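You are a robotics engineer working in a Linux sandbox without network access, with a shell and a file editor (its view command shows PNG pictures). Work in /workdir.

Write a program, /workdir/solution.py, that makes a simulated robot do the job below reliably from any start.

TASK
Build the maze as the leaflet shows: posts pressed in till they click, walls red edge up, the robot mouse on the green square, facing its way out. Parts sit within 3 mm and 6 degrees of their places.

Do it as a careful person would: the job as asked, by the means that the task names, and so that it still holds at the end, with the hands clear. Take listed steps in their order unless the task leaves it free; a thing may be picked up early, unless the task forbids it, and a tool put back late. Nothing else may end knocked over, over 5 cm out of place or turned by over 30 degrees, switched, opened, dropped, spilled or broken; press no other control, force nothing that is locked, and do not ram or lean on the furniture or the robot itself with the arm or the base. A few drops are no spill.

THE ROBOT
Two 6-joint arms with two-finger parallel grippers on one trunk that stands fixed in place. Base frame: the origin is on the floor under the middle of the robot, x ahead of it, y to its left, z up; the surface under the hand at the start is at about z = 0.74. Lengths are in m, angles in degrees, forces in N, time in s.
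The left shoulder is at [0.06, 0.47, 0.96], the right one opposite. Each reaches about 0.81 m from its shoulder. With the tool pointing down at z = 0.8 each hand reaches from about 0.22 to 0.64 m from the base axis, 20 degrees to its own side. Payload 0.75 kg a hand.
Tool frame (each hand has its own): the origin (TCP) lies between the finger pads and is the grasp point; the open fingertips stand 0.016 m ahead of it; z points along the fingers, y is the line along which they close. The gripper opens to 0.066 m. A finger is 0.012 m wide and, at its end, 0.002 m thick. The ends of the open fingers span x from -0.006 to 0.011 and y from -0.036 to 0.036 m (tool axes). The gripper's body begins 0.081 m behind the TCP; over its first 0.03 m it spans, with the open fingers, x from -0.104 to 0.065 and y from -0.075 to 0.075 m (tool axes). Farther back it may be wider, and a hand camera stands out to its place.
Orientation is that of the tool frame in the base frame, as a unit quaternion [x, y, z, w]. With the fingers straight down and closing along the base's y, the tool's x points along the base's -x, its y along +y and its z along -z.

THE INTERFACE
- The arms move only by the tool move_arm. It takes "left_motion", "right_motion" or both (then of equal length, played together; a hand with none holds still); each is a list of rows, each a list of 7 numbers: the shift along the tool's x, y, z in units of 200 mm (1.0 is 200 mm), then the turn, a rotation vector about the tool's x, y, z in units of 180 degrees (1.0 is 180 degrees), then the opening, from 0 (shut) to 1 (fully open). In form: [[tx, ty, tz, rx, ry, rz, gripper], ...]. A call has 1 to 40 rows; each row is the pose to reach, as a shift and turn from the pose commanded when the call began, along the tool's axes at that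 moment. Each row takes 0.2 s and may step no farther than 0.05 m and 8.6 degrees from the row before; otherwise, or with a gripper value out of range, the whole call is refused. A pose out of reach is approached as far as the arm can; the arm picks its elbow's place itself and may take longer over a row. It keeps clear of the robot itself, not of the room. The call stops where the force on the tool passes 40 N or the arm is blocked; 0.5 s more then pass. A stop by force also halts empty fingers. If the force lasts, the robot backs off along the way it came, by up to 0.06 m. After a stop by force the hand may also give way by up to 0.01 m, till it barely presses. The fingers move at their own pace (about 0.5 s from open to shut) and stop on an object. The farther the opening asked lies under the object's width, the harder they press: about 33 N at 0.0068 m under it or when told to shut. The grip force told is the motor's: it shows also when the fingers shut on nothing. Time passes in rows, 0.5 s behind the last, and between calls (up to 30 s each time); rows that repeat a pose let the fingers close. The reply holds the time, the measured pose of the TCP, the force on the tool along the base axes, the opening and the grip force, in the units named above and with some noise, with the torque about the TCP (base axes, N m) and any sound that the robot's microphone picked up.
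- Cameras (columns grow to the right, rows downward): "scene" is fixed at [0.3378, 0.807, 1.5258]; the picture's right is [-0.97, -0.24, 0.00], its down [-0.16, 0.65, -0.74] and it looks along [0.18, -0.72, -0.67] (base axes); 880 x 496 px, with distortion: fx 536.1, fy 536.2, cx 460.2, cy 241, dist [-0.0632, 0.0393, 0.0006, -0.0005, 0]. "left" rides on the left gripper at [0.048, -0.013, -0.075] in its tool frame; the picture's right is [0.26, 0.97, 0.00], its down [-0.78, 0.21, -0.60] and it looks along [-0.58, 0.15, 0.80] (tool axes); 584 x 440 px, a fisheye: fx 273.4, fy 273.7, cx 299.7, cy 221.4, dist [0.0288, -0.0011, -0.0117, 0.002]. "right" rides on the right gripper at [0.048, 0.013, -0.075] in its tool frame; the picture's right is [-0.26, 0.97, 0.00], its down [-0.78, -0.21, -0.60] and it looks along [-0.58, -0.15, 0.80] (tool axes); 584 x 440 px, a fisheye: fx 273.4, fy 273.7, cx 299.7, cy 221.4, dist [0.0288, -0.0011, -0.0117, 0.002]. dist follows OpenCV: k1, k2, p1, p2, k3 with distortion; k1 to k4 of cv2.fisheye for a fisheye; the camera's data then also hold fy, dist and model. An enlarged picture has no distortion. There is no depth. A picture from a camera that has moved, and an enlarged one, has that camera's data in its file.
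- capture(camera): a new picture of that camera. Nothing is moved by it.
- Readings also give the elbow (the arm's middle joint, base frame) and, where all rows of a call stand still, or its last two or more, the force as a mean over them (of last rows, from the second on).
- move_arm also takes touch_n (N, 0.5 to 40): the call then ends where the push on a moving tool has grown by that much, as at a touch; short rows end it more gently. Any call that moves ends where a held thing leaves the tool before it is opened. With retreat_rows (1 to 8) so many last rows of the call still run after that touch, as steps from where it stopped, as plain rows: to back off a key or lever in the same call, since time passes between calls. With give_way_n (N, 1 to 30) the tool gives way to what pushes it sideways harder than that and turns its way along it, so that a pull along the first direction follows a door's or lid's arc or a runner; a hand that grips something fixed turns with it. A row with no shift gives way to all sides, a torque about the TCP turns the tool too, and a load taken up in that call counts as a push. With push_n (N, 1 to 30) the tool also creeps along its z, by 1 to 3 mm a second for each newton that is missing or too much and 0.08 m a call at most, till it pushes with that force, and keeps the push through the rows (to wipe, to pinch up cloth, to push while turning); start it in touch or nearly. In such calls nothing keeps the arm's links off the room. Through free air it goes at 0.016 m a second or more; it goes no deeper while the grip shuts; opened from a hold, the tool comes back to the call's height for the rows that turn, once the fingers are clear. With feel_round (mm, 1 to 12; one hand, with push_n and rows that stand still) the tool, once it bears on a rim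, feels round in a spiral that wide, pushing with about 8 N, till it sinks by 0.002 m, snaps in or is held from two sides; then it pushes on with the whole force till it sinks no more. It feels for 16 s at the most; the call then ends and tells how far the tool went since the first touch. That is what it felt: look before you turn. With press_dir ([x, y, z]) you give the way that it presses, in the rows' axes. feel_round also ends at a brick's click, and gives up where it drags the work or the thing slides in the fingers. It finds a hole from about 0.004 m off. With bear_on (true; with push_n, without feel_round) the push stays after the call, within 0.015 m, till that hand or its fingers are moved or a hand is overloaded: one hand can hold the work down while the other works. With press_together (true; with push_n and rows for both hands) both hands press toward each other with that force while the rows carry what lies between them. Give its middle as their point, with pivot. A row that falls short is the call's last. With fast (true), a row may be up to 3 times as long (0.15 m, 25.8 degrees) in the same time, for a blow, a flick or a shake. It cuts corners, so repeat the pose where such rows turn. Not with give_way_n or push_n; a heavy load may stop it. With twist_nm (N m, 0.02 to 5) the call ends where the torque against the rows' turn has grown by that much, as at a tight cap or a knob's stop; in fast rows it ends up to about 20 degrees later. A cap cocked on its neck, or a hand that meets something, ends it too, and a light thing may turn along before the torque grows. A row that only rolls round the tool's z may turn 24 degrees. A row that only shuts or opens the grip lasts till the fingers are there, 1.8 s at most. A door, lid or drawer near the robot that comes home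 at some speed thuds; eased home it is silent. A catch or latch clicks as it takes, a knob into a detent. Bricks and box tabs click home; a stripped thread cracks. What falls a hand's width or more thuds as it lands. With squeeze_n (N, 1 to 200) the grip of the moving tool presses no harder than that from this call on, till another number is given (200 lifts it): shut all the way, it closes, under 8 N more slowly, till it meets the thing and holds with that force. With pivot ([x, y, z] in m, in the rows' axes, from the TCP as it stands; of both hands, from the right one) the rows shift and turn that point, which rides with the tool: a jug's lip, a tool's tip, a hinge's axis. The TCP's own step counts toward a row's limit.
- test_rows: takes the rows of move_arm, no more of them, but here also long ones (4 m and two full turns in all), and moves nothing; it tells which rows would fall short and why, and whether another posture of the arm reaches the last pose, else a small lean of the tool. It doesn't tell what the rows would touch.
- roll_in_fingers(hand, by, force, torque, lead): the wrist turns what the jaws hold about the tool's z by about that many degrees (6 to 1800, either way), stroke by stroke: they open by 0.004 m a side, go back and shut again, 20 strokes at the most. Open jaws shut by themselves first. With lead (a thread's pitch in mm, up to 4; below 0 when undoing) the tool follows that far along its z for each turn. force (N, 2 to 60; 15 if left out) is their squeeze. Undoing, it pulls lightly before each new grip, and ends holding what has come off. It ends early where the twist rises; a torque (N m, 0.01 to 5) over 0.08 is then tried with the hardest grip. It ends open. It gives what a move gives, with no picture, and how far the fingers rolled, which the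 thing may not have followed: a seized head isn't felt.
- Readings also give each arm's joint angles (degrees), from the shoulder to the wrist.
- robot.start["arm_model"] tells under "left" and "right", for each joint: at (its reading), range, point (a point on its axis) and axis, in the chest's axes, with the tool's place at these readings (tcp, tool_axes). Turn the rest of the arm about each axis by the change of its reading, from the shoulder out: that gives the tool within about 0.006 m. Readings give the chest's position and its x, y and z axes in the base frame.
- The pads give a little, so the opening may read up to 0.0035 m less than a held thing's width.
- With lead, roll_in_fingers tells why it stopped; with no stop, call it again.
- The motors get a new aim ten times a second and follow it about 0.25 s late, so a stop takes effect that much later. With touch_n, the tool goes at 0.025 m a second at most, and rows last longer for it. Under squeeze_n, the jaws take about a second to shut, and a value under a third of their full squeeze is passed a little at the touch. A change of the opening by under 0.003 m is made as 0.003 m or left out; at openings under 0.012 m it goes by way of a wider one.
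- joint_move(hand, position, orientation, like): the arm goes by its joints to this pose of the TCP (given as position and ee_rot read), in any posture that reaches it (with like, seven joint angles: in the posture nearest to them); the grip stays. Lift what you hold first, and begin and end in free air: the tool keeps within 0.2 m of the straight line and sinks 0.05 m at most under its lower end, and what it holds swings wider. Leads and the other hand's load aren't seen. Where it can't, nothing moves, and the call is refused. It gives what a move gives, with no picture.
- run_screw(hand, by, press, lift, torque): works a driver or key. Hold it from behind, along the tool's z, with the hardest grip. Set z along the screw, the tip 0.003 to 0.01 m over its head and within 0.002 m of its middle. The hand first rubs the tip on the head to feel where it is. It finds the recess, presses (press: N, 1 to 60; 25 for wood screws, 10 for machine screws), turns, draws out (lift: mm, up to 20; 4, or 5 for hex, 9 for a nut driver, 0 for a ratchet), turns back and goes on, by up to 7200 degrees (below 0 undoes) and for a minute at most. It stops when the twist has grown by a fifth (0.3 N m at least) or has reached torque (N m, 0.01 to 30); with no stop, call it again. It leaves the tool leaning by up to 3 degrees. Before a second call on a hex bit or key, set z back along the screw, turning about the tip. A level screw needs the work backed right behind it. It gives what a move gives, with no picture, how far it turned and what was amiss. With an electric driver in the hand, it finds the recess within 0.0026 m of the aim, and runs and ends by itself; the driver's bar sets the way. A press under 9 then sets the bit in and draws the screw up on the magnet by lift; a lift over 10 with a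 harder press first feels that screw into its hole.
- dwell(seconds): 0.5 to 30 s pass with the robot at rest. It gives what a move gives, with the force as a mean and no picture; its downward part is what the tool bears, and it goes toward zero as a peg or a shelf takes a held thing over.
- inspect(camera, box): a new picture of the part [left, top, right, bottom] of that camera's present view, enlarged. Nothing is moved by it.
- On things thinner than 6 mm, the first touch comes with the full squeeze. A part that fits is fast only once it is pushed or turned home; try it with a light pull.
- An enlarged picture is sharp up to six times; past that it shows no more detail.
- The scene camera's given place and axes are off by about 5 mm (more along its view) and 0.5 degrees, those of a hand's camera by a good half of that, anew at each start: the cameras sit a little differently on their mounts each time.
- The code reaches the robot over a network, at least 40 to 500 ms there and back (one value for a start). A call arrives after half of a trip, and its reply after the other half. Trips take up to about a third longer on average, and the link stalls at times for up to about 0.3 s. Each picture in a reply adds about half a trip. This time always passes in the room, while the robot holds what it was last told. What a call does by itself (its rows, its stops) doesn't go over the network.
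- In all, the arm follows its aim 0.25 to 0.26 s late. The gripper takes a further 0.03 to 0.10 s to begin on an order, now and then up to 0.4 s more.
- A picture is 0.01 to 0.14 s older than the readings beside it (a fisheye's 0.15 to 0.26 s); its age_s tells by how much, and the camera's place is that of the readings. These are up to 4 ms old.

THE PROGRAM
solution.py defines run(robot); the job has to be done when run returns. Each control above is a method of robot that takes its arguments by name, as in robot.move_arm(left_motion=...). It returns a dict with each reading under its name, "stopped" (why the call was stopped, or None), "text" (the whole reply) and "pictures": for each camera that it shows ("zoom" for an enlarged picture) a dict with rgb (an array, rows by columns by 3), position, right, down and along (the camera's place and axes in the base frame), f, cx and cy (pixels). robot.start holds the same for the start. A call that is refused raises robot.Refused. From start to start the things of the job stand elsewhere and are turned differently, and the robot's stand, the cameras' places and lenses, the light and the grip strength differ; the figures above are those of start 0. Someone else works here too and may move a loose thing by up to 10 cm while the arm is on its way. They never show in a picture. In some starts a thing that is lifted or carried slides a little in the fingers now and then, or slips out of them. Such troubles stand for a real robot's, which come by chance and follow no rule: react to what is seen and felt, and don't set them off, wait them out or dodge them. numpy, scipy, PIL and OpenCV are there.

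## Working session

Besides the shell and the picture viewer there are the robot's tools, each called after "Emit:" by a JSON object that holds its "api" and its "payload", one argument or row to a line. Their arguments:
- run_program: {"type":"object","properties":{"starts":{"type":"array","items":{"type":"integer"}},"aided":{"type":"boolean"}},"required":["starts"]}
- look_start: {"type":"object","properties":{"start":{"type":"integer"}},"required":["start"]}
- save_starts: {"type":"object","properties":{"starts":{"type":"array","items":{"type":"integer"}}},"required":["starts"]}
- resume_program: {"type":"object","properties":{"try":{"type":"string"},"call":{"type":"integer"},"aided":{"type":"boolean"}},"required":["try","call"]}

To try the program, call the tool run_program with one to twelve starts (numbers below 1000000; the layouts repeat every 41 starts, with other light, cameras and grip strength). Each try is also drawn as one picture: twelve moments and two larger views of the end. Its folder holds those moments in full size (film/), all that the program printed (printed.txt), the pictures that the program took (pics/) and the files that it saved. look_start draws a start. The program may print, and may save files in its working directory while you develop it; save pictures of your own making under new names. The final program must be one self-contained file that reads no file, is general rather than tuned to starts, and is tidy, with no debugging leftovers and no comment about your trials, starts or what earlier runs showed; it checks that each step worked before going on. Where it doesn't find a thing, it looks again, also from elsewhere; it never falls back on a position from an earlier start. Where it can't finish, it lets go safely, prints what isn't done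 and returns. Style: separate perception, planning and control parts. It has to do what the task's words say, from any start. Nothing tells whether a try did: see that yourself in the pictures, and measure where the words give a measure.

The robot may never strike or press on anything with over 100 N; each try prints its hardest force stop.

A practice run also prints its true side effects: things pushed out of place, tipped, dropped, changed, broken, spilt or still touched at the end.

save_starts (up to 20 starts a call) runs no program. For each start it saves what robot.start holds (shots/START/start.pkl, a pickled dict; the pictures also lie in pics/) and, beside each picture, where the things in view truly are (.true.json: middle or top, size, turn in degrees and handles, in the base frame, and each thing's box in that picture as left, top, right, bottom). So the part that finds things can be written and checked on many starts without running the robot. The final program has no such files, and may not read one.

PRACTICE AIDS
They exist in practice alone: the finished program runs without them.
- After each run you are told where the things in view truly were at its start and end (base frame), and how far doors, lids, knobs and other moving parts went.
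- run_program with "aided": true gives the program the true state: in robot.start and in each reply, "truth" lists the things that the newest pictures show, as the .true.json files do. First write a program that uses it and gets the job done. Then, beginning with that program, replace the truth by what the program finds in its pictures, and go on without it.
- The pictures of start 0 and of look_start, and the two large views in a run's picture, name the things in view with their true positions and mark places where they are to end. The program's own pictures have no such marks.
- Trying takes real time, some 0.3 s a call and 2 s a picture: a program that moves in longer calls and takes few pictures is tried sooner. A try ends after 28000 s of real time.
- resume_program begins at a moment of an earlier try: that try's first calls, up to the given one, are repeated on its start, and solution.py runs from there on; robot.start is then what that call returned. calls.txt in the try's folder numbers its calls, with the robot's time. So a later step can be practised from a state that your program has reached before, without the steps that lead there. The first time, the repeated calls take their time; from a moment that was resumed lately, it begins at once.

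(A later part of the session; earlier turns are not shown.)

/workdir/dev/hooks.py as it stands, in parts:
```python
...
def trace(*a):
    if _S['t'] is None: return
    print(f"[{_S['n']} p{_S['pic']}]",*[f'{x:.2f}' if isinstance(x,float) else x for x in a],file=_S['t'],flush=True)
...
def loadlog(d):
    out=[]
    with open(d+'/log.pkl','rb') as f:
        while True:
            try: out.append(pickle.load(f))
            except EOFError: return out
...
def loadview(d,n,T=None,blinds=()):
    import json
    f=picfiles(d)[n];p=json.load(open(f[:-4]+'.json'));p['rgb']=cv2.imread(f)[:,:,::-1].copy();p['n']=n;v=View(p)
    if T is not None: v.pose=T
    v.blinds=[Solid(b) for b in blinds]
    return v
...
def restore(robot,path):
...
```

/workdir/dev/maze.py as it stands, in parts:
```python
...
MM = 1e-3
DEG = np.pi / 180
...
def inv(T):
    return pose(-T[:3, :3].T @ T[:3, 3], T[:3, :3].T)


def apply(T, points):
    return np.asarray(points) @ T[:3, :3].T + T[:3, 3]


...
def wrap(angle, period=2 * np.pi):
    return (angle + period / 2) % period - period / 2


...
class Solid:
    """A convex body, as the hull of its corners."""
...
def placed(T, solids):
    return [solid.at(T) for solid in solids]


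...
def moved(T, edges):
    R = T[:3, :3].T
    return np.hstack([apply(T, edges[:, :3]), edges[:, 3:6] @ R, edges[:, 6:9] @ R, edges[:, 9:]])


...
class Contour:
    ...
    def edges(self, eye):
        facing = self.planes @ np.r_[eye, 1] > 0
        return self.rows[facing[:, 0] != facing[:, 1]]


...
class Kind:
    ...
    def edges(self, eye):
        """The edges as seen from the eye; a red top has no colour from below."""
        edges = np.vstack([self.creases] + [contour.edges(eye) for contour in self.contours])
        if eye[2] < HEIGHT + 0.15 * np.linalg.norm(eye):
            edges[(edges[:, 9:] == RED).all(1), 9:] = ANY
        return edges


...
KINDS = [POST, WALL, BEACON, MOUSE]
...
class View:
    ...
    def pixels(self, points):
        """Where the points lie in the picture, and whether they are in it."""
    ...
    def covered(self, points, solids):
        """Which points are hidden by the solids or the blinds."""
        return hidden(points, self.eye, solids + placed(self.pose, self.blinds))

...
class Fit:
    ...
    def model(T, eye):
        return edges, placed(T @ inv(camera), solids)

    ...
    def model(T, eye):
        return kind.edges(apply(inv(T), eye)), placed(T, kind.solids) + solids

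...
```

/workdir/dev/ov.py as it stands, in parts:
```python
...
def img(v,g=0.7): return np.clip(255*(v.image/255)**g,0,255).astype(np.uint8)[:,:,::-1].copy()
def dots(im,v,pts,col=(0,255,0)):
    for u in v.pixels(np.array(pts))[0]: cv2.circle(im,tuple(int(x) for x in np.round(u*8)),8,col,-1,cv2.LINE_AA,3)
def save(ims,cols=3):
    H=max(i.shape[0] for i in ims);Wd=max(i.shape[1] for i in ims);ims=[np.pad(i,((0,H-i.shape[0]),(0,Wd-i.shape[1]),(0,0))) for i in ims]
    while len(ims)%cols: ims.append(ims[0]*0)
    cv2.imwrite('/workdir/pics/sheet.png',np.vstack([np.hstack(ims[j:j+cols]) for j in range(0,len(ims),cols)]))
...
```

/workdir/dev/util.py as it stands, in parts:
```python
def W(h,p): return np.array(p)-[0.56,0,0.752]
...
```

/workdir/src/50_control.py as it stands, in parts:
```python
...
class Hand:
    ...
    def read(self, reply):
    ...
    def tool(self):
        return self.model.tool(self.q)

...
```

```bash
cd /workdir && cat dev/k2.py; sed -n 140,231p src/10_kit.py; cat src/20_vision.py
```

```text
# refit all kept held/locate fits with the current code; show the ones that change
exec(open('/workdir/dev/ov.py').read())
import time
for d in sys.argv[1:]:
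  lg=loadlog(d);st=sorted(glob.glob(d+'/state_*.pkl'))[0];b=restore(None,st);cam=None;n=0;t0=time.time();low=[]
  for r in lg:
    if r[0] in('inspect','capture'): cam=r[1]['camera']
    if r[0]=='keep' and r[1]=='held':
        v,name,A,B=r[2];kind=next(k for k in KINDS if k.name==name);v=loadview(d,v['pic'],v['pose'],v['blinds']);h=b.hands[cam=='right']
        tool=v.pose@inv(h.model.mount);f=held_part(kind,v,h.model.mount,[inv(tool)@A]);n+=1
        g=gap6(tool@f.pose,B)/[MM,MM,MM,DEG,DEG,DEG];g2=gap6(tool@f.pose,A)/[MM,MM,MM,DEG,DEG,DEG]
        if np.abs(g).max()>2.5 or f.share<0.65: print(d[5:],v.pic if hasattr(v,'pic') else '',name,f.agree,f.seen,'vs old',np.round(g),'vs expected',np.round(g2))
  print(d,n,f'{(time.time()-t0)/n:.2f}s each')
    def __init__(self, solid, colour):
        hull, rows, planes = ConvexHull(solid.corners), [], []
        for face, neighbours in enumerate(hull.neighbors):
            for corner, other in enumerate(neighbours):
                a, b = hull.points[np.delete(hull.simplices[face], corner)]
                if face < other and not np.allclose(*hull.equations[[face, other]]):
                    count = 1 + int(np.linalg.norm(b - a) / (2 * MM))
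                    rows.append(line(a, b, unit(hull.points.mean(0) - a), colour, count))
                    planes += [hull.equations[[face, other]]] * count
        self.rows, self.planes = np.vstack(rows), np.array(planes)

    def edges(self, eye):
        facing = self.planes @ np.r_[eye, 1] > 0
        return self.rows[facing[:, 0] != facing[:, 1]]


BEACON_SOLIDS = [turned((12, 0), (12, 30)), turned((3.45, 0), (3.45, -7), (2.5, -8.7), (1, -9.5)),
                 turned((10, 30), (10, 36), (8.6, 41), (5, 44.6), (1, 45.9))]
BEACON_EDGES = np.vstack([ring(12, 0, 36), ring(12, 30, 36), ring(10, 30, 24)])
BEACON_CONTOURS = [Contour(solid, ANY) for solid in BEACON_SOLIDS]

AXLES = [pose((-11 * MM, 0, 10.8 * MM), rot(angle * DEG * EX)) for angle in (90, -90)]
WHEELS = [turned((10.2, 14.5), (11.1, 15.6), (11.1, 19.3), (10.2, 20.4)).at(axle) for axle in AXLES]
BATTERY = bevelled([(-23, 6.8), (-9.9, 9.9), (16.9, 31.4)], 0.9)
MOUSE_PLATE = mirrored([(-25, -14.5), (1, -14.5), (7, -19), (17, -19), (28, -10)])
MOUSE_SOLIDS = WHEELS + [BATTERY, box((-21, -2), (-13.5, 13.5), (5, 17)), box((-25, 1), (-14.5, 14.5), (2.3, 5)),
                         box((9, 24), (-15, 15), (5, 9)), box((18, 22), (-2, 2), (0, 3)),
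                         Solid(np.array([(x, y, z) for x, y in MOUSE_PLATE[1:-1] for z in (2.3, 5)]) * MM)]
MOUSE_EDGES = np.vstack([outline(mirrored([(-19.1, -2.6), (-9.5, -2.6), (-9.5, -7.5), (3.1, 0)]), 31.8, (1, 0.5, 0), 1.5)]
                        + [outline(MOUSE_PLATE, z, GREEN, 6) for z in (2.3, 5)]
                        + [moved(axle, ring(7.1, 20.5, 16)) for axle in AXLES])
MOUSE_CONTOURS = [Contour(BATTERY, BLUE)] + [Contour(wheel, BLACK) for wheel in WHEELS]

# The fingers pinch with their very tips, at this point of the tool frame.
PINCH = np.array([3.2, 0, 15.5]) * MM
FINGERTIP = np.array([9, 0, 17]) * MM


class Kind:
    """A sort of part: its looks, its shape and where it can be pinched.

    Its frame lies in the middle of its body's underside.  The pattern is what
    it shows from above.  Each pinch is x and z, the hand's heading and roll,
    the width and how risky it is, in millimetres and degrees.
    """

    def __init__(self, name, count, creases, contours, solids, turns, pattern, pinches):
        self.name, self.count, self.solids, self.pattern = name, count, solids, pattern
        self.creases, self.contours = creases, contours
        self.glimpse = {RED: 0.2, BLUE: -0.1, GOLD: -1}[pattern[0][0]]
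        self.twins = np.array([upright((0, 0, 0), 2 * np.pi * k / turns) for k in range(turns)])
        points = np.vstack([solid.corners for solid in solids] + [creases[:, :3]])
        self.points = points[np.unique(np.round(points / (4 * MM)), axis=0, return_index=True)[1]]
        self.hull, self.middle = Solid(points), (points.min(0) + points.max(0)) / 2
        depth = -min(solid.low[2] for solid in solids)
        self.pegged = depth > 1 * MM
        self.peg = depth * self.pegged
        leans = np.arange(-180, 180, 5) * DEG
        self.grasps = np.array([tool_pose((x * MM, 0, z * MM), heading * DEG, lean, roll * DEG) @ pose(-PINCH)
                                for x, z, heading, roll, _, _ in pinches for lean in leans])
        self.widths, self.risks = np.repeat(np.array(pinches)[:, 4:] * [MM, 1], len(leans), axis=0).T

    def like(self, T, other):
        """Of the poses that look the same as T, the one nearest to the other."""
        return min(T @ self.twins, key=lambda twin: apart(twin, other)[1])

    def between(self, A, B):
        """The distance between the middles of two such parts."""
        return np.linalg.norm(apply(A, self.middle) - apply(B, self.middle))

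    def edges(self, eye):
        """The edges as seen from the eye; a red top has no colour from below."""
        edges = np.vstack([self.creases] + [contour.edges(eye) for contour in self.contours])
        if eye[2] < HEIGHT + 0.15 * np.linalg.norm(eye):
            edges[(edges[:, 9:] == RED).all(1), 9:] = ANY
        return edges


POST = Kind("post", 6, POST_EDGES, [], POST_SOLIDS, 4, [(RED, patch((0, 0, 40), 12, 12))],
            [(0, z, heading, 0, width, risk + more) for heading, width, risk in ((0, 14, 0), (45, 19.8, 9))
             for z, more in ((30, 0), (20, 0.5), (8, 1))])
WALL = Kind("wall", 6, WALL_EDGES, [], WALL_SOLIDS, 2, [(RED, patch((0, 0, 40), 75, 12))],
            [(x, z, 0, 0, 12, (x / 31) ** 2) for x in (-31, -16, 0, 16, 31) for z in (31, 24)]
            + [(x, 9, 0, 0, 12, 3) for x in (-25, 0, 25)]
            + [(x, 20, 0, 90, 40, (x / 25) ** 2) for x in (-28, -14, 0, 14, 28)])
BEACON = Kind("beacon", 1, BEACON_EDGES, BEACON_CONTOURS, BEACON_SOLIDS, 24, [(GOLD, patch((0, 0, 14), 20, 20))],
              [(0, z, 0, 0, 24, 0) for z in (8, 12, 16, 26)] + [(0, 34, 0, 0, 20, 1)])
MOUSE = Kind("mouse", 1, MOUSE_EDGES, MOUSE_CONTOURS, MOUSE_SOLIDS, 1, [(BLUE, patch((-8, 0, 26), 30, 20))],
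             [(x, 27, heading, 0, 20, 0) for heading in (0, 180) for x in (-7, 0)]
             + [(-8, 25, heading, 0, 30, 0.5) for heading in (90, 270)]
             + [(x, z, heading, 0, width, 4) for heading in (0, 180) for x, z, width in ((-11, 9, 41), (12, 5, 38))])
KINDS = [POST, WALL, BEACON, MOUSE]


# ----------------------------------------------------------------------------
# Perception
# ----------------------------------------------------------------------------

class Lens:
    """Projection of a camera: pinhole, with radial distortion, or fisheye."""

    def __init__(self, picture):
        self.focal = np.array([picture["f"], picture.get("fy", picture["f"])])
        self.centre = np.array([picture["cx"], picture["cy"]])
        self.model = picture.get("model")
        self.dist = picture.get("dist")

    def project(self, points):
        k = self.dist
        if self.model == "fisheye":
            r = np.hypot(points[:, 0], points[:, 1]) + 1e-12
            t = np.arctan2(r, points[:, 2])
            bent = t * np.polyval([k[3], k[2], k[1], k[0], 1], np.minimum(t * t, 2.0))
            return self.centre + self.focal * points[:, :2] * (bent / r)[:, None]
        xy = points[:, :2] / np.maximum(points[:, 2:], 1e-4)
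        if self.model:
            xy = xy * np.polyval([k[4], k[1], k[0], 1], np.minimum((xy ** 2).sum(1), 1.5))[:, None]
        return self.centre + self.focal * xy


class View:
    """A picture together with the pose of the camera that took it.

    Blinds are solids that ride with the camera, given in its frame.
    """

    def __init__(self, picture):
        self.lens = Lens(picture)
        self.image = picture["rgb"].astype(np.float32)
        axes = orthonormal([picture["right"], picture["down"], picture["along"]])
        self.told = pose(picture["position"], axes)
        self.pose = self.told
        self.blinds = []

    @property
    def eye(self):
        return self.pose[:3, 3]

    def pixels(self, points):
        """Where the points lie in the picture, and whether they are in it."""
        local = apply(inv(self.pose), points)
        uv = self.lens.project(local)
        size = np.array(self.image.shape[1::-1])
        inside = (local[:, 2] > 0.01) & (uv > 3).all(1) & (uv < size - 4).all(1)
        if self.lens.model == "fisheye":
            inside &= np.linalg.norm(uv - self.lens.centre, axis=1) < 1.03 * self.lens.focal[0]
        return uv, inside

    def covered(self, points, solids):
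        """Which points are hidden by the solids or the blinds."""
        return hidden(points, self.eye, solids + placed(self.pose, self.blinds))

    def sample(self, uv):
        """Colours at a two-dimensional array of pixel positions."""
        uv = np.clip(uv, -10, 5000).astype(np.float32)
        return cv2.remap(self.image, uv[..., 0], uv[..., 1], cv2.INTER_LINEAR, borderMode=cv2.BORDER_REPLICATE)

    def plan(self, centre, half, step):
        """The picture laid on a level square: its colours and their points."""
        offsets = np.arange(-half, half, step)
        points = np.stack(np.meshgrid(offsets, offsets, [0.0], indexing="ij"), -1)[:, :, 0] + centre
        uv, inside = self.pixels(points.reshape(-1, 3))
        inside = inside.reshape(points.shape[:2])
        return self.sample(uv.reshape(*inside.shape, 2)) * inside[..., None], points


def tint(rgb, colour):
    """How much of the colour each pixel has, from 0 to 1, even under glare."""
    r, g, b = np.moveaxis(rgb, -1, 0)
    excess = {RED: r - g - np.maximum(g - b, 0), GREEN: g - np.maximum(r, b),
              BLUE: b - np.maximum(r, g - 20), GOLD: 0.5 * (2 * g - r - b)}[colour]
    return np.tanh(np.maximum(excess, 0) / 60)


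def hidden(points, eye, solids):
    """Which points lie behind one of the solids, seen from the eye."""
    result = np.zeros(len(points), bool)
    length = np.linalg.norm(eye - points, axis=1)
    for solid in solids:
        near = solid.heights(points) + 0.05 * MM
        rate = solid.heights(eye) + 0.05 * MM - near
        crossing = -near / np.where(np.abs(rate) < 1e-12, 1e-12, rate)
        enter = np.where(rate < 0, crossing, 0).max(1)
        leave = np.where(rate >= 0, crossing, 1).min(1)
        result |= (leave - np.maximum(enter, 0)) * length > 0.2 * MM
    return result


def find_edges(view, edges, solids, reach):
    """Search across each visible edge sample for the step of its colour.

    Returns the samples' indices, the places and normals of the steps found,
    and how many samples were in sight.
    """
    uv, usable = view.pixels(edges[:, :3])
    index = np.flatnonzero(usable)
    index = index[~view.covered(edges[index, :3], solids)]
    if not len(index):
        return index, np.zeros((0, 2)), np.zeros((0, 2)), 0
    e, uv = edges[index], uv[index]
    along = unit(view.pixels(e[:, :3] + 1e-4 * e[:, 3:6])[0] - uv)
    inward = view.pixels(e[:, :3] + 1e-4 * e[:, 6:9])[0] - uv
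    normal = along[:, ::-1] * [-1, 1]
    normal[(normal * inward).sum(1) < 0] *= -1
    steps = np.arange(-reach - 3, reach + 4)
    across = uv[:, None] + steps[:, None] * normal[:, None]
    profile = sum(view.sample(across + s * along[:, None]) for s in (-1.2, 0, 1.2)) / 3
    slope = 0.7 * (profile[:, 3:-1] - profile[:, 1:-3]) + 0.3 * (profile[:, 4:] - profile[:, :-4])
    slope = np.where(e[:, 9:].any(1)[:, None], np.einsum("nkc,nc->nk", slope, e[:, 9:]), np.linalg.norm(slope, axis=2))
    before, here, after = slope[:, :-2], slope[:, 1:-1], slope[:, 2:]
    steps = steps[3:-3]
    score = here * ((here >= before) & (here > after)) * (1 - 0.5 * (steps / reach) ** 2)
    n, j = np.arange(len(e)), score.argmax(1)
    a, b, c = before[n, j], here[n, j], after[n, j]
    found = (score[n, j] > 0) & (b > 14)
    offset = steps[j] + 0.5 * (a - c) / np.minimum(a - 2 * b + c, -1e-6)
    return index[found], (uv + offset[:, None] * normal)[found], normal[found], len(e)


def edge_equations(view, points, places, normals, pivot):
    """Pixel misfits, and their change as the points shift and turn about pivot."""
    uv = view.pixels(points)[0]
    slope = np.stack([((view.pixels(points + 1e-5 * d)[0] - uv) * normals).sum(1) for d in np.eye(3)], 1) / 1e-5
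    return ((uv - places) * normals).sum(1), np.hstack([slope, np.cross(points - pivot, slope)])


class Fit:
    """A pose from edges, with the number of samples that agree and were in sight."""

    def __init__(self, T, agree, seen, information):
        self.pose, self.agree, self.seen, self.information = T, agree, seen, information
        self.share = agree / max(seen, 1)
        self.score = agree * self.share

    def convinces(self, share=0.62, count=35):
        return self.share > share and self.agree >= count


def ranked(fits):
    return sorted(filter(None, fits), key=lambda fit: -fit.score)


def better(*fits):
    return next(iter(ranked(fits)), None)


def fit_edges(views, start, model, spread, reaches):
    """Fit the pose of a thing to its edges in the views.

    model(T, eye) gives the thing's edges in its own frame and the solids that
    may hide them; spread is the doubt about start, as shift and turn.
    """
    T, prior = start, np.diag(1 / np.asarray(spread, float) ** 2)
    for reach in reaches:
        matches, seen = [], 0
        for view in views:
            edges, solids = model(T, view.eye)
            index, places, normals, count = find_edges(view, moved(T, edges), solids, reach)
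            matches.append((view, edges[index, :3], places, normals))
            seen += count
        for step in range(5):
            parts = [edge_equations(view, apply(T, points), places, normals, T[:3, 3])
                     for view, points, places, normals in matches]
            misfit, J = (np.concatenate(column) for column in zip(*parts))
            scale = max(0.9, 0.5 * reach * 0.8 ** step)
            weight = 1 / (scale ** 2 * (1 + (misfit / scale) ** 2) ** 2)
            information = J.T @ (J * weight[:, None])
            T = nudged(T, -np.linalg.solve(information + prior, J.T @ (weight * misfit) + prior @ gap6(T, start)))
    return Fit(T, int((np.abs(misfit) < 1.3).sum()), seen, information)


def register(views, solids, shift, turn, reaches):
    """Fit the pose of the camera that took the views to the board's edges."""
    camera = views[0].pose
    edges = moved(inv(camera), BOARD_EDGES)

    def model(T, eye):
        return edges, placed(T @ inv(camera), solids)

    fit = fit_edges(views, camera, model, [shift] * 3 + [turn] * 3, reaches)
    fit.pose = camera @ inv(fit.pose) @ camera
    return fit


def colour_matches(view, centre, half, step, pattern, yaws):
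    """Upright poses near the centre in which a pattern meets its colours, best first.

    The pattern lists, for each colour, level points that should show it.
    """
    scores, size = 0, int(max(np.linalg.norm(points[:, :2], axis=1).max() for _, points in pattern) / step) + 1
    for colour, points in pattern:
        rgb, plane = view.plan(centre + points[0, 2] * EZ, half, step)
        amount = tint(rgb, colour)
        amount = cv2.GaussianBlur(amount, (0, 0), 1.5) - cv2.GaussianBlur(amount, (0, 0), 9)
        kernels = np.zeros((len(yaws), 2 * size + 1, 2 * size + 1), np.float32)
        for kernel, yaw in zip(kernels, yaws):
            cells = np.round(apply(upright((0, 0, 0), yaw), points)[:, :2] / step).astype(int) + size
            np.add.at(kernel, tuple(cells.T), 1 / len(cells))
        scores = scores + np.array([cv2.filter2D(amount, -1, k, borderType=cv2.BORDER_CONSTANT) for k in kernels])
    best = scores.max(0)
    peaks = np.argwhere((best >= cv2.dilate(best, np.ones((9, 9)))) & (best > 0.06))
    return [upright(np.r_[plane[i, j, :2], centre[2]], yaws[scores[:, i, j].argmax()])
            for i, j in sorted(peaks, key=lambda peak: -best[tuple(peak)])]


def shows(view, pattern, T):
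    """How much of its weakest colour a pattern at T shows in the view."""
    return min(tint(view.sample(view.pixels(apply(T, points))[0][None]), colour).mean() for colour, points in pattern)


def find_board(view, table_height):
    """The fit of the camera to the board, wherever in the view the board lies."""
    camera, fits = view.pose, []
    centre = np.r_[camera[:2, 3], table_height - TABLE]
    for board in colour_matches(view, centre, 0.7, 5 * MM, BOARD_PATTERN, np.arange(0, 360, 4) * DEG)[:4]:
        for view.pose in scattered(inv(board) @ camera, np.repeat([8 * MM, 1 * DEG], 3), 5):
            fit = register([view], RIM_SOLIDS, 0.03, 0.1, (20, 16, 10, 6, 3))
            view.pose = fit.pose
            if fit.convinces(0.6, 300) and shows(view, BOARD_PATTERN, np.eye(4)) > 0.25:
                fits.append(fit)
    return better(*fits)
```

```bash
cd /workdir && cat dev/ov.py | head -20; cat > dev/s6.py <<'E'
exec(open('/workdir/dev/ov.py').read())
import re
out=[]
for d in sorted(sum([glob.glob(f'/workdir/runs/{int(a):03d}_*') for a in sys.argv[1:]],[])):
  lg=loadlog(d);st=sorted(glob.glob(d+'/state_*.pkl'))[0];b=restore(None,st);cam=None
  ex={}
  for l in open(d+'/trace.txt'):
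    m=re.match(r'\[(\d+) p(\d+)\] examine (\d+) (\d+) .*TRUE d \[(.*?)\] dyaw (\S+) tilt (\S+)/(\S+)',l)
    if m: ex[int(m[2])]=(int(m[1]),np.array(m[5].split(),float),float(m[6]),float(m[7]),float(m[8]))
  for r in lg:
    if r[0] in('inspect','capture'): cam=r[1]['camera'];w=r[2].get(cam+'_grip_width')
    if r[0]=='move_arm': W={k:r[2][k+'_grip_width'] for k in('left','right')}
    if r[0]=='keep' and r[1]=='held':
        v,name,A,B=r[2];h=b.hands[cam=='right'];tool=v['pose']@inv(h.model.mount)
        if v['pic'] not in ex or name not in('post','wall'): continue
        e=ex[v['pic']];H=inv(tool)@B;y=H[1,:3];k=np.abs(y).argmax()
        n=H[:3,k]*np.sign(y[k])
        if e[3]>3 or abs(y[k])<0.95 or k==2: continue
        nw=tool[:3,:3]@n;ty=tool[:3,1]
        dev=wrap(np.arctan2(nw[1],nw[0])-np.arctan2(ty[1],ty[0]),np.pi)/DEG
        out.append((d[14:],name,cam,e[0],dev,e[2],n[0]/DEG,n[2]/DEG,W[cam]/MM,e[3],e[4]))
for name in('post','wall'):
  for cam in('left','right'):
    R=np.array([o[4:] for o in out if o[1]==name and o[2]==cam])
    print(name,cam,len(R),'fit err mean/sd',R[:,1].mean().round(2),R[:,1].std().round(2),'constr err',(R[:,0]+R[:,1]).mean().round(2),(R[:,0]+R[:,1]).std().round(2),'nx',R[:,2].mean().round(2),R[:,2].std().round(2),'nz',R[:,3].mean().round(2),R[:,3].std().round(2))
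for o in out:
    if abs(o[5])>1.8 or abs(o[4]+o[5])>1.8: print(o[:4],np.round(o[4:],1))
E
python3 dev/s6.py 60 61 62 | cut -c1-200
```

```text
import sys;sys.path.insert(0,'/workdir/dev')
from maze import *
import glob
def rundir(n): return sorted(glob.glob(f'/workdir/runs/{int(n):03d}_*'))[0]
def views_of(d,hands):
    "all hand views with calibrated pose"
    lg=loadlog(d);pf=picfiles(d);out=[];last=None
    n=sum(1 for x in lg if x[0] in('capture','inspect'));off=len(pf)-1-n;k=0
    for name,kw,r in lg:
        if name in('capture','inspect'):
            k+=1;v=loadview(d,k+off);v.cam=kw['camera'];v.last=last
            if v.cam in hands:
                h=hands[v.cam];q=np.radians(last[f'{v.cam}_joint angles'])[JOINTS]
                q=h.chain.angles(v.told@inv(h.model.told_mount),q,0.03*DEG);v.pose=h.model.camera(q);v.tool=h.model.tool(q);v.q=q
            out.append(v)
        elif name!='keep' and 'left_position' in r: last=r
    return out
def poly(im,v,pts,col=(0,255,0),closed=True):
    uv=v.pixels(np.array(pts))[0];cv2.polylines(im,[np.round(uv*8).astype(np.int32)],closed,col,1,cv2.LINE_AA,3)
def img(v,g=0.7): return np.clip(255*(v.image/255)**g,0,255).astype(np.uint8)[:,:,::-1].copy()
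post left 165 fit err mean/sd 0.02 0.78 constr err -0.26 0.55 nx -0.05 0.62 nz 0.36 0.96
post right 90 fit err mean/sd 0.47 1.62 constr err -0.17 0.79 nx -0.65 1.21 nz 0.23 1.4
wall left 87 fit err mean/sd 0.18 0.36 constr err 0.13 0.44 nx 0.1 0.39 nz 0.23 0.67
wall right 123 fit err mean/sd -0.03 0.55 constr err 0.0 0.47 nx 0.03 0.57 nz -0.13 0.9
('061_start0', 'post', 'left', 187) [ 2.9 -2.7  1.6 -2.6 13.1  1.   0.9]
('061_start0', 'post', 'left', 189) [ 3.1 -3.   1.8 -2.7 13.1  0.   0.4]
('061_start10', 'post', 'right', 220) [-2.6  3.  -2.   1.7 13.2  0.   1. ]
('061_start10', 'post', 'right', 222) [-2.5  2.8 -1.8  1.8 13.2  1.   0.3]
('061_start12', 'post', 'right', 223) [-3.6  2.6 -1.6  3.6 13.3  0.   0.6]
('061_start12', 'post', 'right', 225) [-3.7  3.2 -1.7  3.7 13.3  1.   0.2]
('061_start15', 'post', 'left', 184) [ 2.2 -3.1  2.1 -0.8 13.2  3.   2.6]
('061_start15', 'post', 'right', 218) [-2.7  3.1 -1.9  1.9 13.2  0.   0.7]
('061_start15', 'post', 'right', 220) [-2.8  2.9 -1.9  2.2 13.2  1.   0.6]
('061_start15', 'post', 'right', 231) [-3.   2.9 -1.9  2.3 13.2  1.   0.3]
('061_start15', 'post', 'right', 243) [-3.5  2.9 -2.6  2.3 13.2  2.   1.4]
('061_start15', 'post', 'right', 257) [-3.   2.4 -2.4  1.8 13.2  1.   1. ]
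('061_start15', 'post', 'right', 273) [-3.7  3.6 -2.6  2.7 13.2  1.   1.5]
('061_start15', 'post', 'right', 279) [-3.9  3.9 -2.8  2.7 13.2  1.   0.1]
('061_start15', 'post', 'right', 291) [-4.4  4.2 -3.8  2.3 13.2  3.   2.9]
('061_start15', 'post', 'right', 293) [-3.4  3.  -3.   1.9 13.2  0.   0.3]
('061_start15', 'post', 'right', 302) [-3.9  3.5 -3.3  2.3 13.2  1.   0.1]
('061_start15', 'post', 'left', 336) [ 4.  -3.6  3.2 -2.4 13.2  1.   0.5]
('061_start15', 'post', 'left', 338) [ 2.  -1.9  1.5 -1.2 13.2  0.   0.2]
('061_start15', 'post', 'left', 355) [ 4.7 -5.   2.7 -4.  13.2  0.   0.2]
('061_start15', 'wall', 'right', 729) [-3.9  4.8 -1.7  3.7 10.8  1.   9.9]
('061_start17', 'post', 'right', 109) [-1.2 -0.8 -0.3  1.4 12.9  0.   1.1]
('061_start6', 'post', 'right', 114) [-0.9 -1.  -0.2  1.1 13.1  0.   0.4]
('062_start10', 'post', 'right', 231) [-3.1  4.8 -3.   1.3 13.2  0.   0.9]
('062_start10', 'post', 'right', 233) [-3.2  4.1 -3.1  1.3 13.2  1.   0.2]
('062_start10', 'wall', 'right', 596) [ 1.5  0.3  1.5 -0.5 10.9  0.   0.1]
('062_start14', 'post', 'right', 254) [-2.6  3.5 -2.1  1.6 13.2  0.   0.8]
('062_start14', 'post', 'right', 256) [-2.7  3.1 -2.1  1.7 13.2  1.   0.3]
('062_start14', 'post', 'right', 267) [-3.1  3.1 -2.9  1.4 13.2  1.   1.8]
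('062_start14', 'post', 'right', 278) [-3.1  2.7 -3.2  1.1 13.2  3.   3. ]
('062_start14', 'post', 'right', 284) [-2.8  2.5 -2.7  1.3 13.2  0.   0.5]
('062_start14', 'post', 'right', 310) [-2.6  1.9 -2.2  1.5 13.2  1.   0.9]
('062_start18', 'post', 'right', 115) [-1.5 -0.4 -0.9  1.2 13.3  1.   0.9]
```

```bash
cd /workdir && sed -n 375,460p runs/062_start18/trace.txt | grep -v "way " | cut -c1-200; cat dev/k1.py
```

```text
[341 p79] survey [-45.   0.] True
[341 p79]   recheck wall 69 70
[341 p79]   recheck wall 53 54
[341 p79]   recheck wall 0 0
[341 p79]   recheck wall 0 0
[341 p79]   recheck wall 0 0
[343 p80] survey [-45.   0.] True
[343 p80]   recheck beacon 0 0
[343 p80]   recheck mouse 0 0
[345 p81] scrutinise post 2 87 133 sure 0.01 [-135.02   92.15    6.57] False TRUE d [179.6 -76.7   9.4] dyaw -1.4 tilt 0/90.0
[347 p82] scrutinise post 3 167 250 sure 0.06 [-134.85   88.16    9.6 ] False TRUE d [179.6 -72.7   6.6] dyaw -0.8 tilt 0/90.8
[349 p83] scrutinise post 4 195 327 sure 0.05 [-134.78   83.48    8.93] False TRUE d [179.6 -68.    7.1] dyaw -0.7 tilt 0/90.0
[351 p84] survey [0. 0.] True
[351 p84]   recheck wall 0 0
[351 p84]   recheck wall 0 0
[353 p85] survey [-80. 110.] True
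[353 p85]   recheck post 38 42
[353 p85]   recheck post 170 179
[353 p85]   recheck beacon 101 121
[353 p85]   recheck mouse 0 0
[355 p86] scrutinise post 2 154 325 sure 0.14 [161.61 228.45  16.45] False TRUE d [-218.1   61.7    2.4] dyaw 1.8 tilt 0/100.7
[357 p87] scrutinise post 2 130 396 sure 0.02 [-130.34  244.54   13.32] False TRUE d [59.8 30.5  2.5] dyaw 1.4 tilt 0/89.3
[361 p88] survey [ -80. -110.] True
[361 p88]   recheck wall 38 43
[365 p89] survey [ 80. 110.] True
[365 p89]   recheck wall 0 0
[365 p89]   recheck beacon 49 50
[367 p90] scrutinise post 2 171 394 sure 0.13 [155.   227.61  26.81] False TRUE d [-209.5   62.9  -10.7] dyaw 0.8 tilt 0/90.6
[371 p91] survey [  80. -110.] True
[371 p91]   recheck wall 52 61
[371 p91]   recheck wall 40 45
[375 p92] survey [-220.    0.] True
[375 p92]   recheck wall 40 44
[375 p92]   recheck wall 63 74
[379 p93] scrutinise post 2 144 339 sure 0.54 [-156.27 -151.04   42.08] False TRUE d [195.8  56.4 -12.3] dyaw -1.0 tilt 0/152.4
[383 p94] scrutinise post 2 106 157 sure 0.08 [-135.64  127.64    6.97] False TRUE d [ 80.8 162.9   9. ] dyaw 0.6 tilt 0/89.9
[385 p95] scrutinise post 3 70 114 sure 0.02 [-136.04   91.89    7.27] False TRUE d [ 81.1 167.6   8.7] dyaw -0.4 tilt 0/90.0
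[387 p96] scrutinise post 4 169 306 sure 0.04 [-135.85   91.88    7.48] False TRUE d [ 80.8 167.6   8.5] dyaw 0.1 tilt 0/89.8
[389 p97] survey [-300.  110.] True
[393 p98] survey [-300. -110.] True
[395 p99] scrutinise post 2 171 330 sure 0.32 [-122.03 -188.07   28.84] False TRUE d [179.8  99.3  -4.1] dyaw -0.1 tilt 0/124.1
[397 p100] scrutinise post 3 187 517 sure 2.9861927e-05 [-101.94 -194.22    8.53] False TRUE d [162.4 104.6   7.2] dyaw -2.5 tilt 0/89.2
[399 p101] survey [   0. -290.] True
[399 p101]   recheck wall 37 38
[399 p101]   recheck wall 78 83
[399 p101]   recheck wall 67 74
[399 p101]   recheck wall 69 77
[399 p101]   recheck wall 72 74
[399 p101]   recheck wall 3 3
[401 p102] scrutinise post 2 145 384 sure 0.48 [ -72.13 -213.68   48.73] False TRUE d [108.2 119.4 -20.8] dyaw 11.7 tilt 0/140.1
[403 p103] scrutinise post 2 163 388 sure 0.25 [ -87.97 -204.22   21.63] False TRUE d [148.4 114.4  -4.6] dyaw -28.1 tilt 0/93.7
[405 p104] survey [-160. -270.] True
[405 p104]   recheck wall 0 0
[405 p104]   recheck wall 35 35
# k1.py DIR pic...  : overlays of kept fits (green = no edge found, magenta = edge found)
exec(open('/workdir/dev/ov.py').read())
d=sys.argv[1];want=list(map(int,sys.argv[2:]));ims=[]
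for r in loadlog(d):
    if r[0]=='keep' and r[1] in('held','locate','check') and r[2][0]['pic'] in want:
        v,name,A,B=r[2];kind=next(k for k in KINDS if k.name==name);v=loadview(d,v['pic'],v['pose'],v['blinds'])
        im=img(v,0.9)
        for T,col in((A,(255,120,0)),(B,(0,0,255))):
            e=moved(T,kind.edges(apply(inv(T),v.pose[:3,3])));e=e[~v.covered(e[:,:3],placed(T,kind.solids))];dots(im,v,e[:,:3],col)
        im=cv2.resize(im,(500,500),interpolation=cv2.INTER_AREA);cv2.putText(im,str(r[2][0]['pic']),(5,20),0,0.7,(0,255,255),2);ims.append(im)
save(ims,3)
```

```bash
cd /workdir && sed -n 460,600p runs/062_start18/trace.txt | grep -v "way \|recheck" | cut -c1-170 | tail -32; ls runs/062_start18/film | head -20; ls runs/062_start18/pics | sed -n '76,82p'
```

```text
[407 p105] scrutinise post 2 132 302 sure 0.09 [-104.89 -196.27    7.27] False TRUE d [165.4 107.1   8.8] dyaw -3.9 tilt 0/90.4
[411 p106] survey [  0. 300.] True
[413 p107] scrutinise post 2 158 381 sure 0.32 [ 67.13 251.04   6.93] False TRUE d [-122.5    8.5    9.2] dyaw 1.5 tilt 0/90.4
[415 p108] scrutinise post 2 155 405 sure 0.03 [203.83 235.89  25.4 ] False TRUE d [-248.7   38.3    2.3] dyaw -32.7 tilt 0/139.2
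[417 p109] survey [-160.  300.] True
[419 p110] scrutinise post 2 157 215 sure 0.35 [-105.47  186.     13.24] True TRUE d [65.9 89.   3.9] dyaw -5.1 tilt 0/94.3
00_0s.png
01_28s.png
02_70s.png
03_97s.png
04_150s.png
05_193s.png
06_268s.png
07_337s.png
08_464s.png
09_576s.png
10_761s.png
11_831s.png
071_right.png
072_zoom.json
072_zoom.png
075_right.json
075_right.png
076_zoom.json
076_zoom.png
```

```bash
cd /workdir && cat > dev/k3.py <<'E'
# k3.py DIR : overlay of the last 'pin' fit
exec(open('/workdir/dev/ov.py').read())
d=sys.argv[1];pins=[r[2] for r in loadlog(d) if r[0]=='keep' and r[1]=='pin'];ims=[]
for i in map(int,sys.argv[2:]):
    vs,name,T,sol=pins[i];kind=next(k for k in KINDS if k.name==name)
    for v in vs:
        v=loadview(d,v['pic'],v['pose'],v['blinds']);im=img(v,0.9)
        e=moved(T,kind.edges(apply(inv(T),v.eye)));e=e[~v.covered(e[:,:3],placed(T,kind.solids)+[Solid(s) for s in sol])];dots(im,v,e[:,:3],(0,0,255))
        c=v.pixels(apply(T,kind.middle)[None])[0][0].astype(int);im=cv2.copyMakeBorder(im,150,150,150,150,0)[c[1]:c[1]+300,c[0]:c[0]+300]
        ims.append(cv2.resize(im,(500,500)))
save(ims,2)
E
python3 dev/k3.py runs/062_start18 -1; ls pics/sheet.png
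```

```text
pics/sheet.png
```

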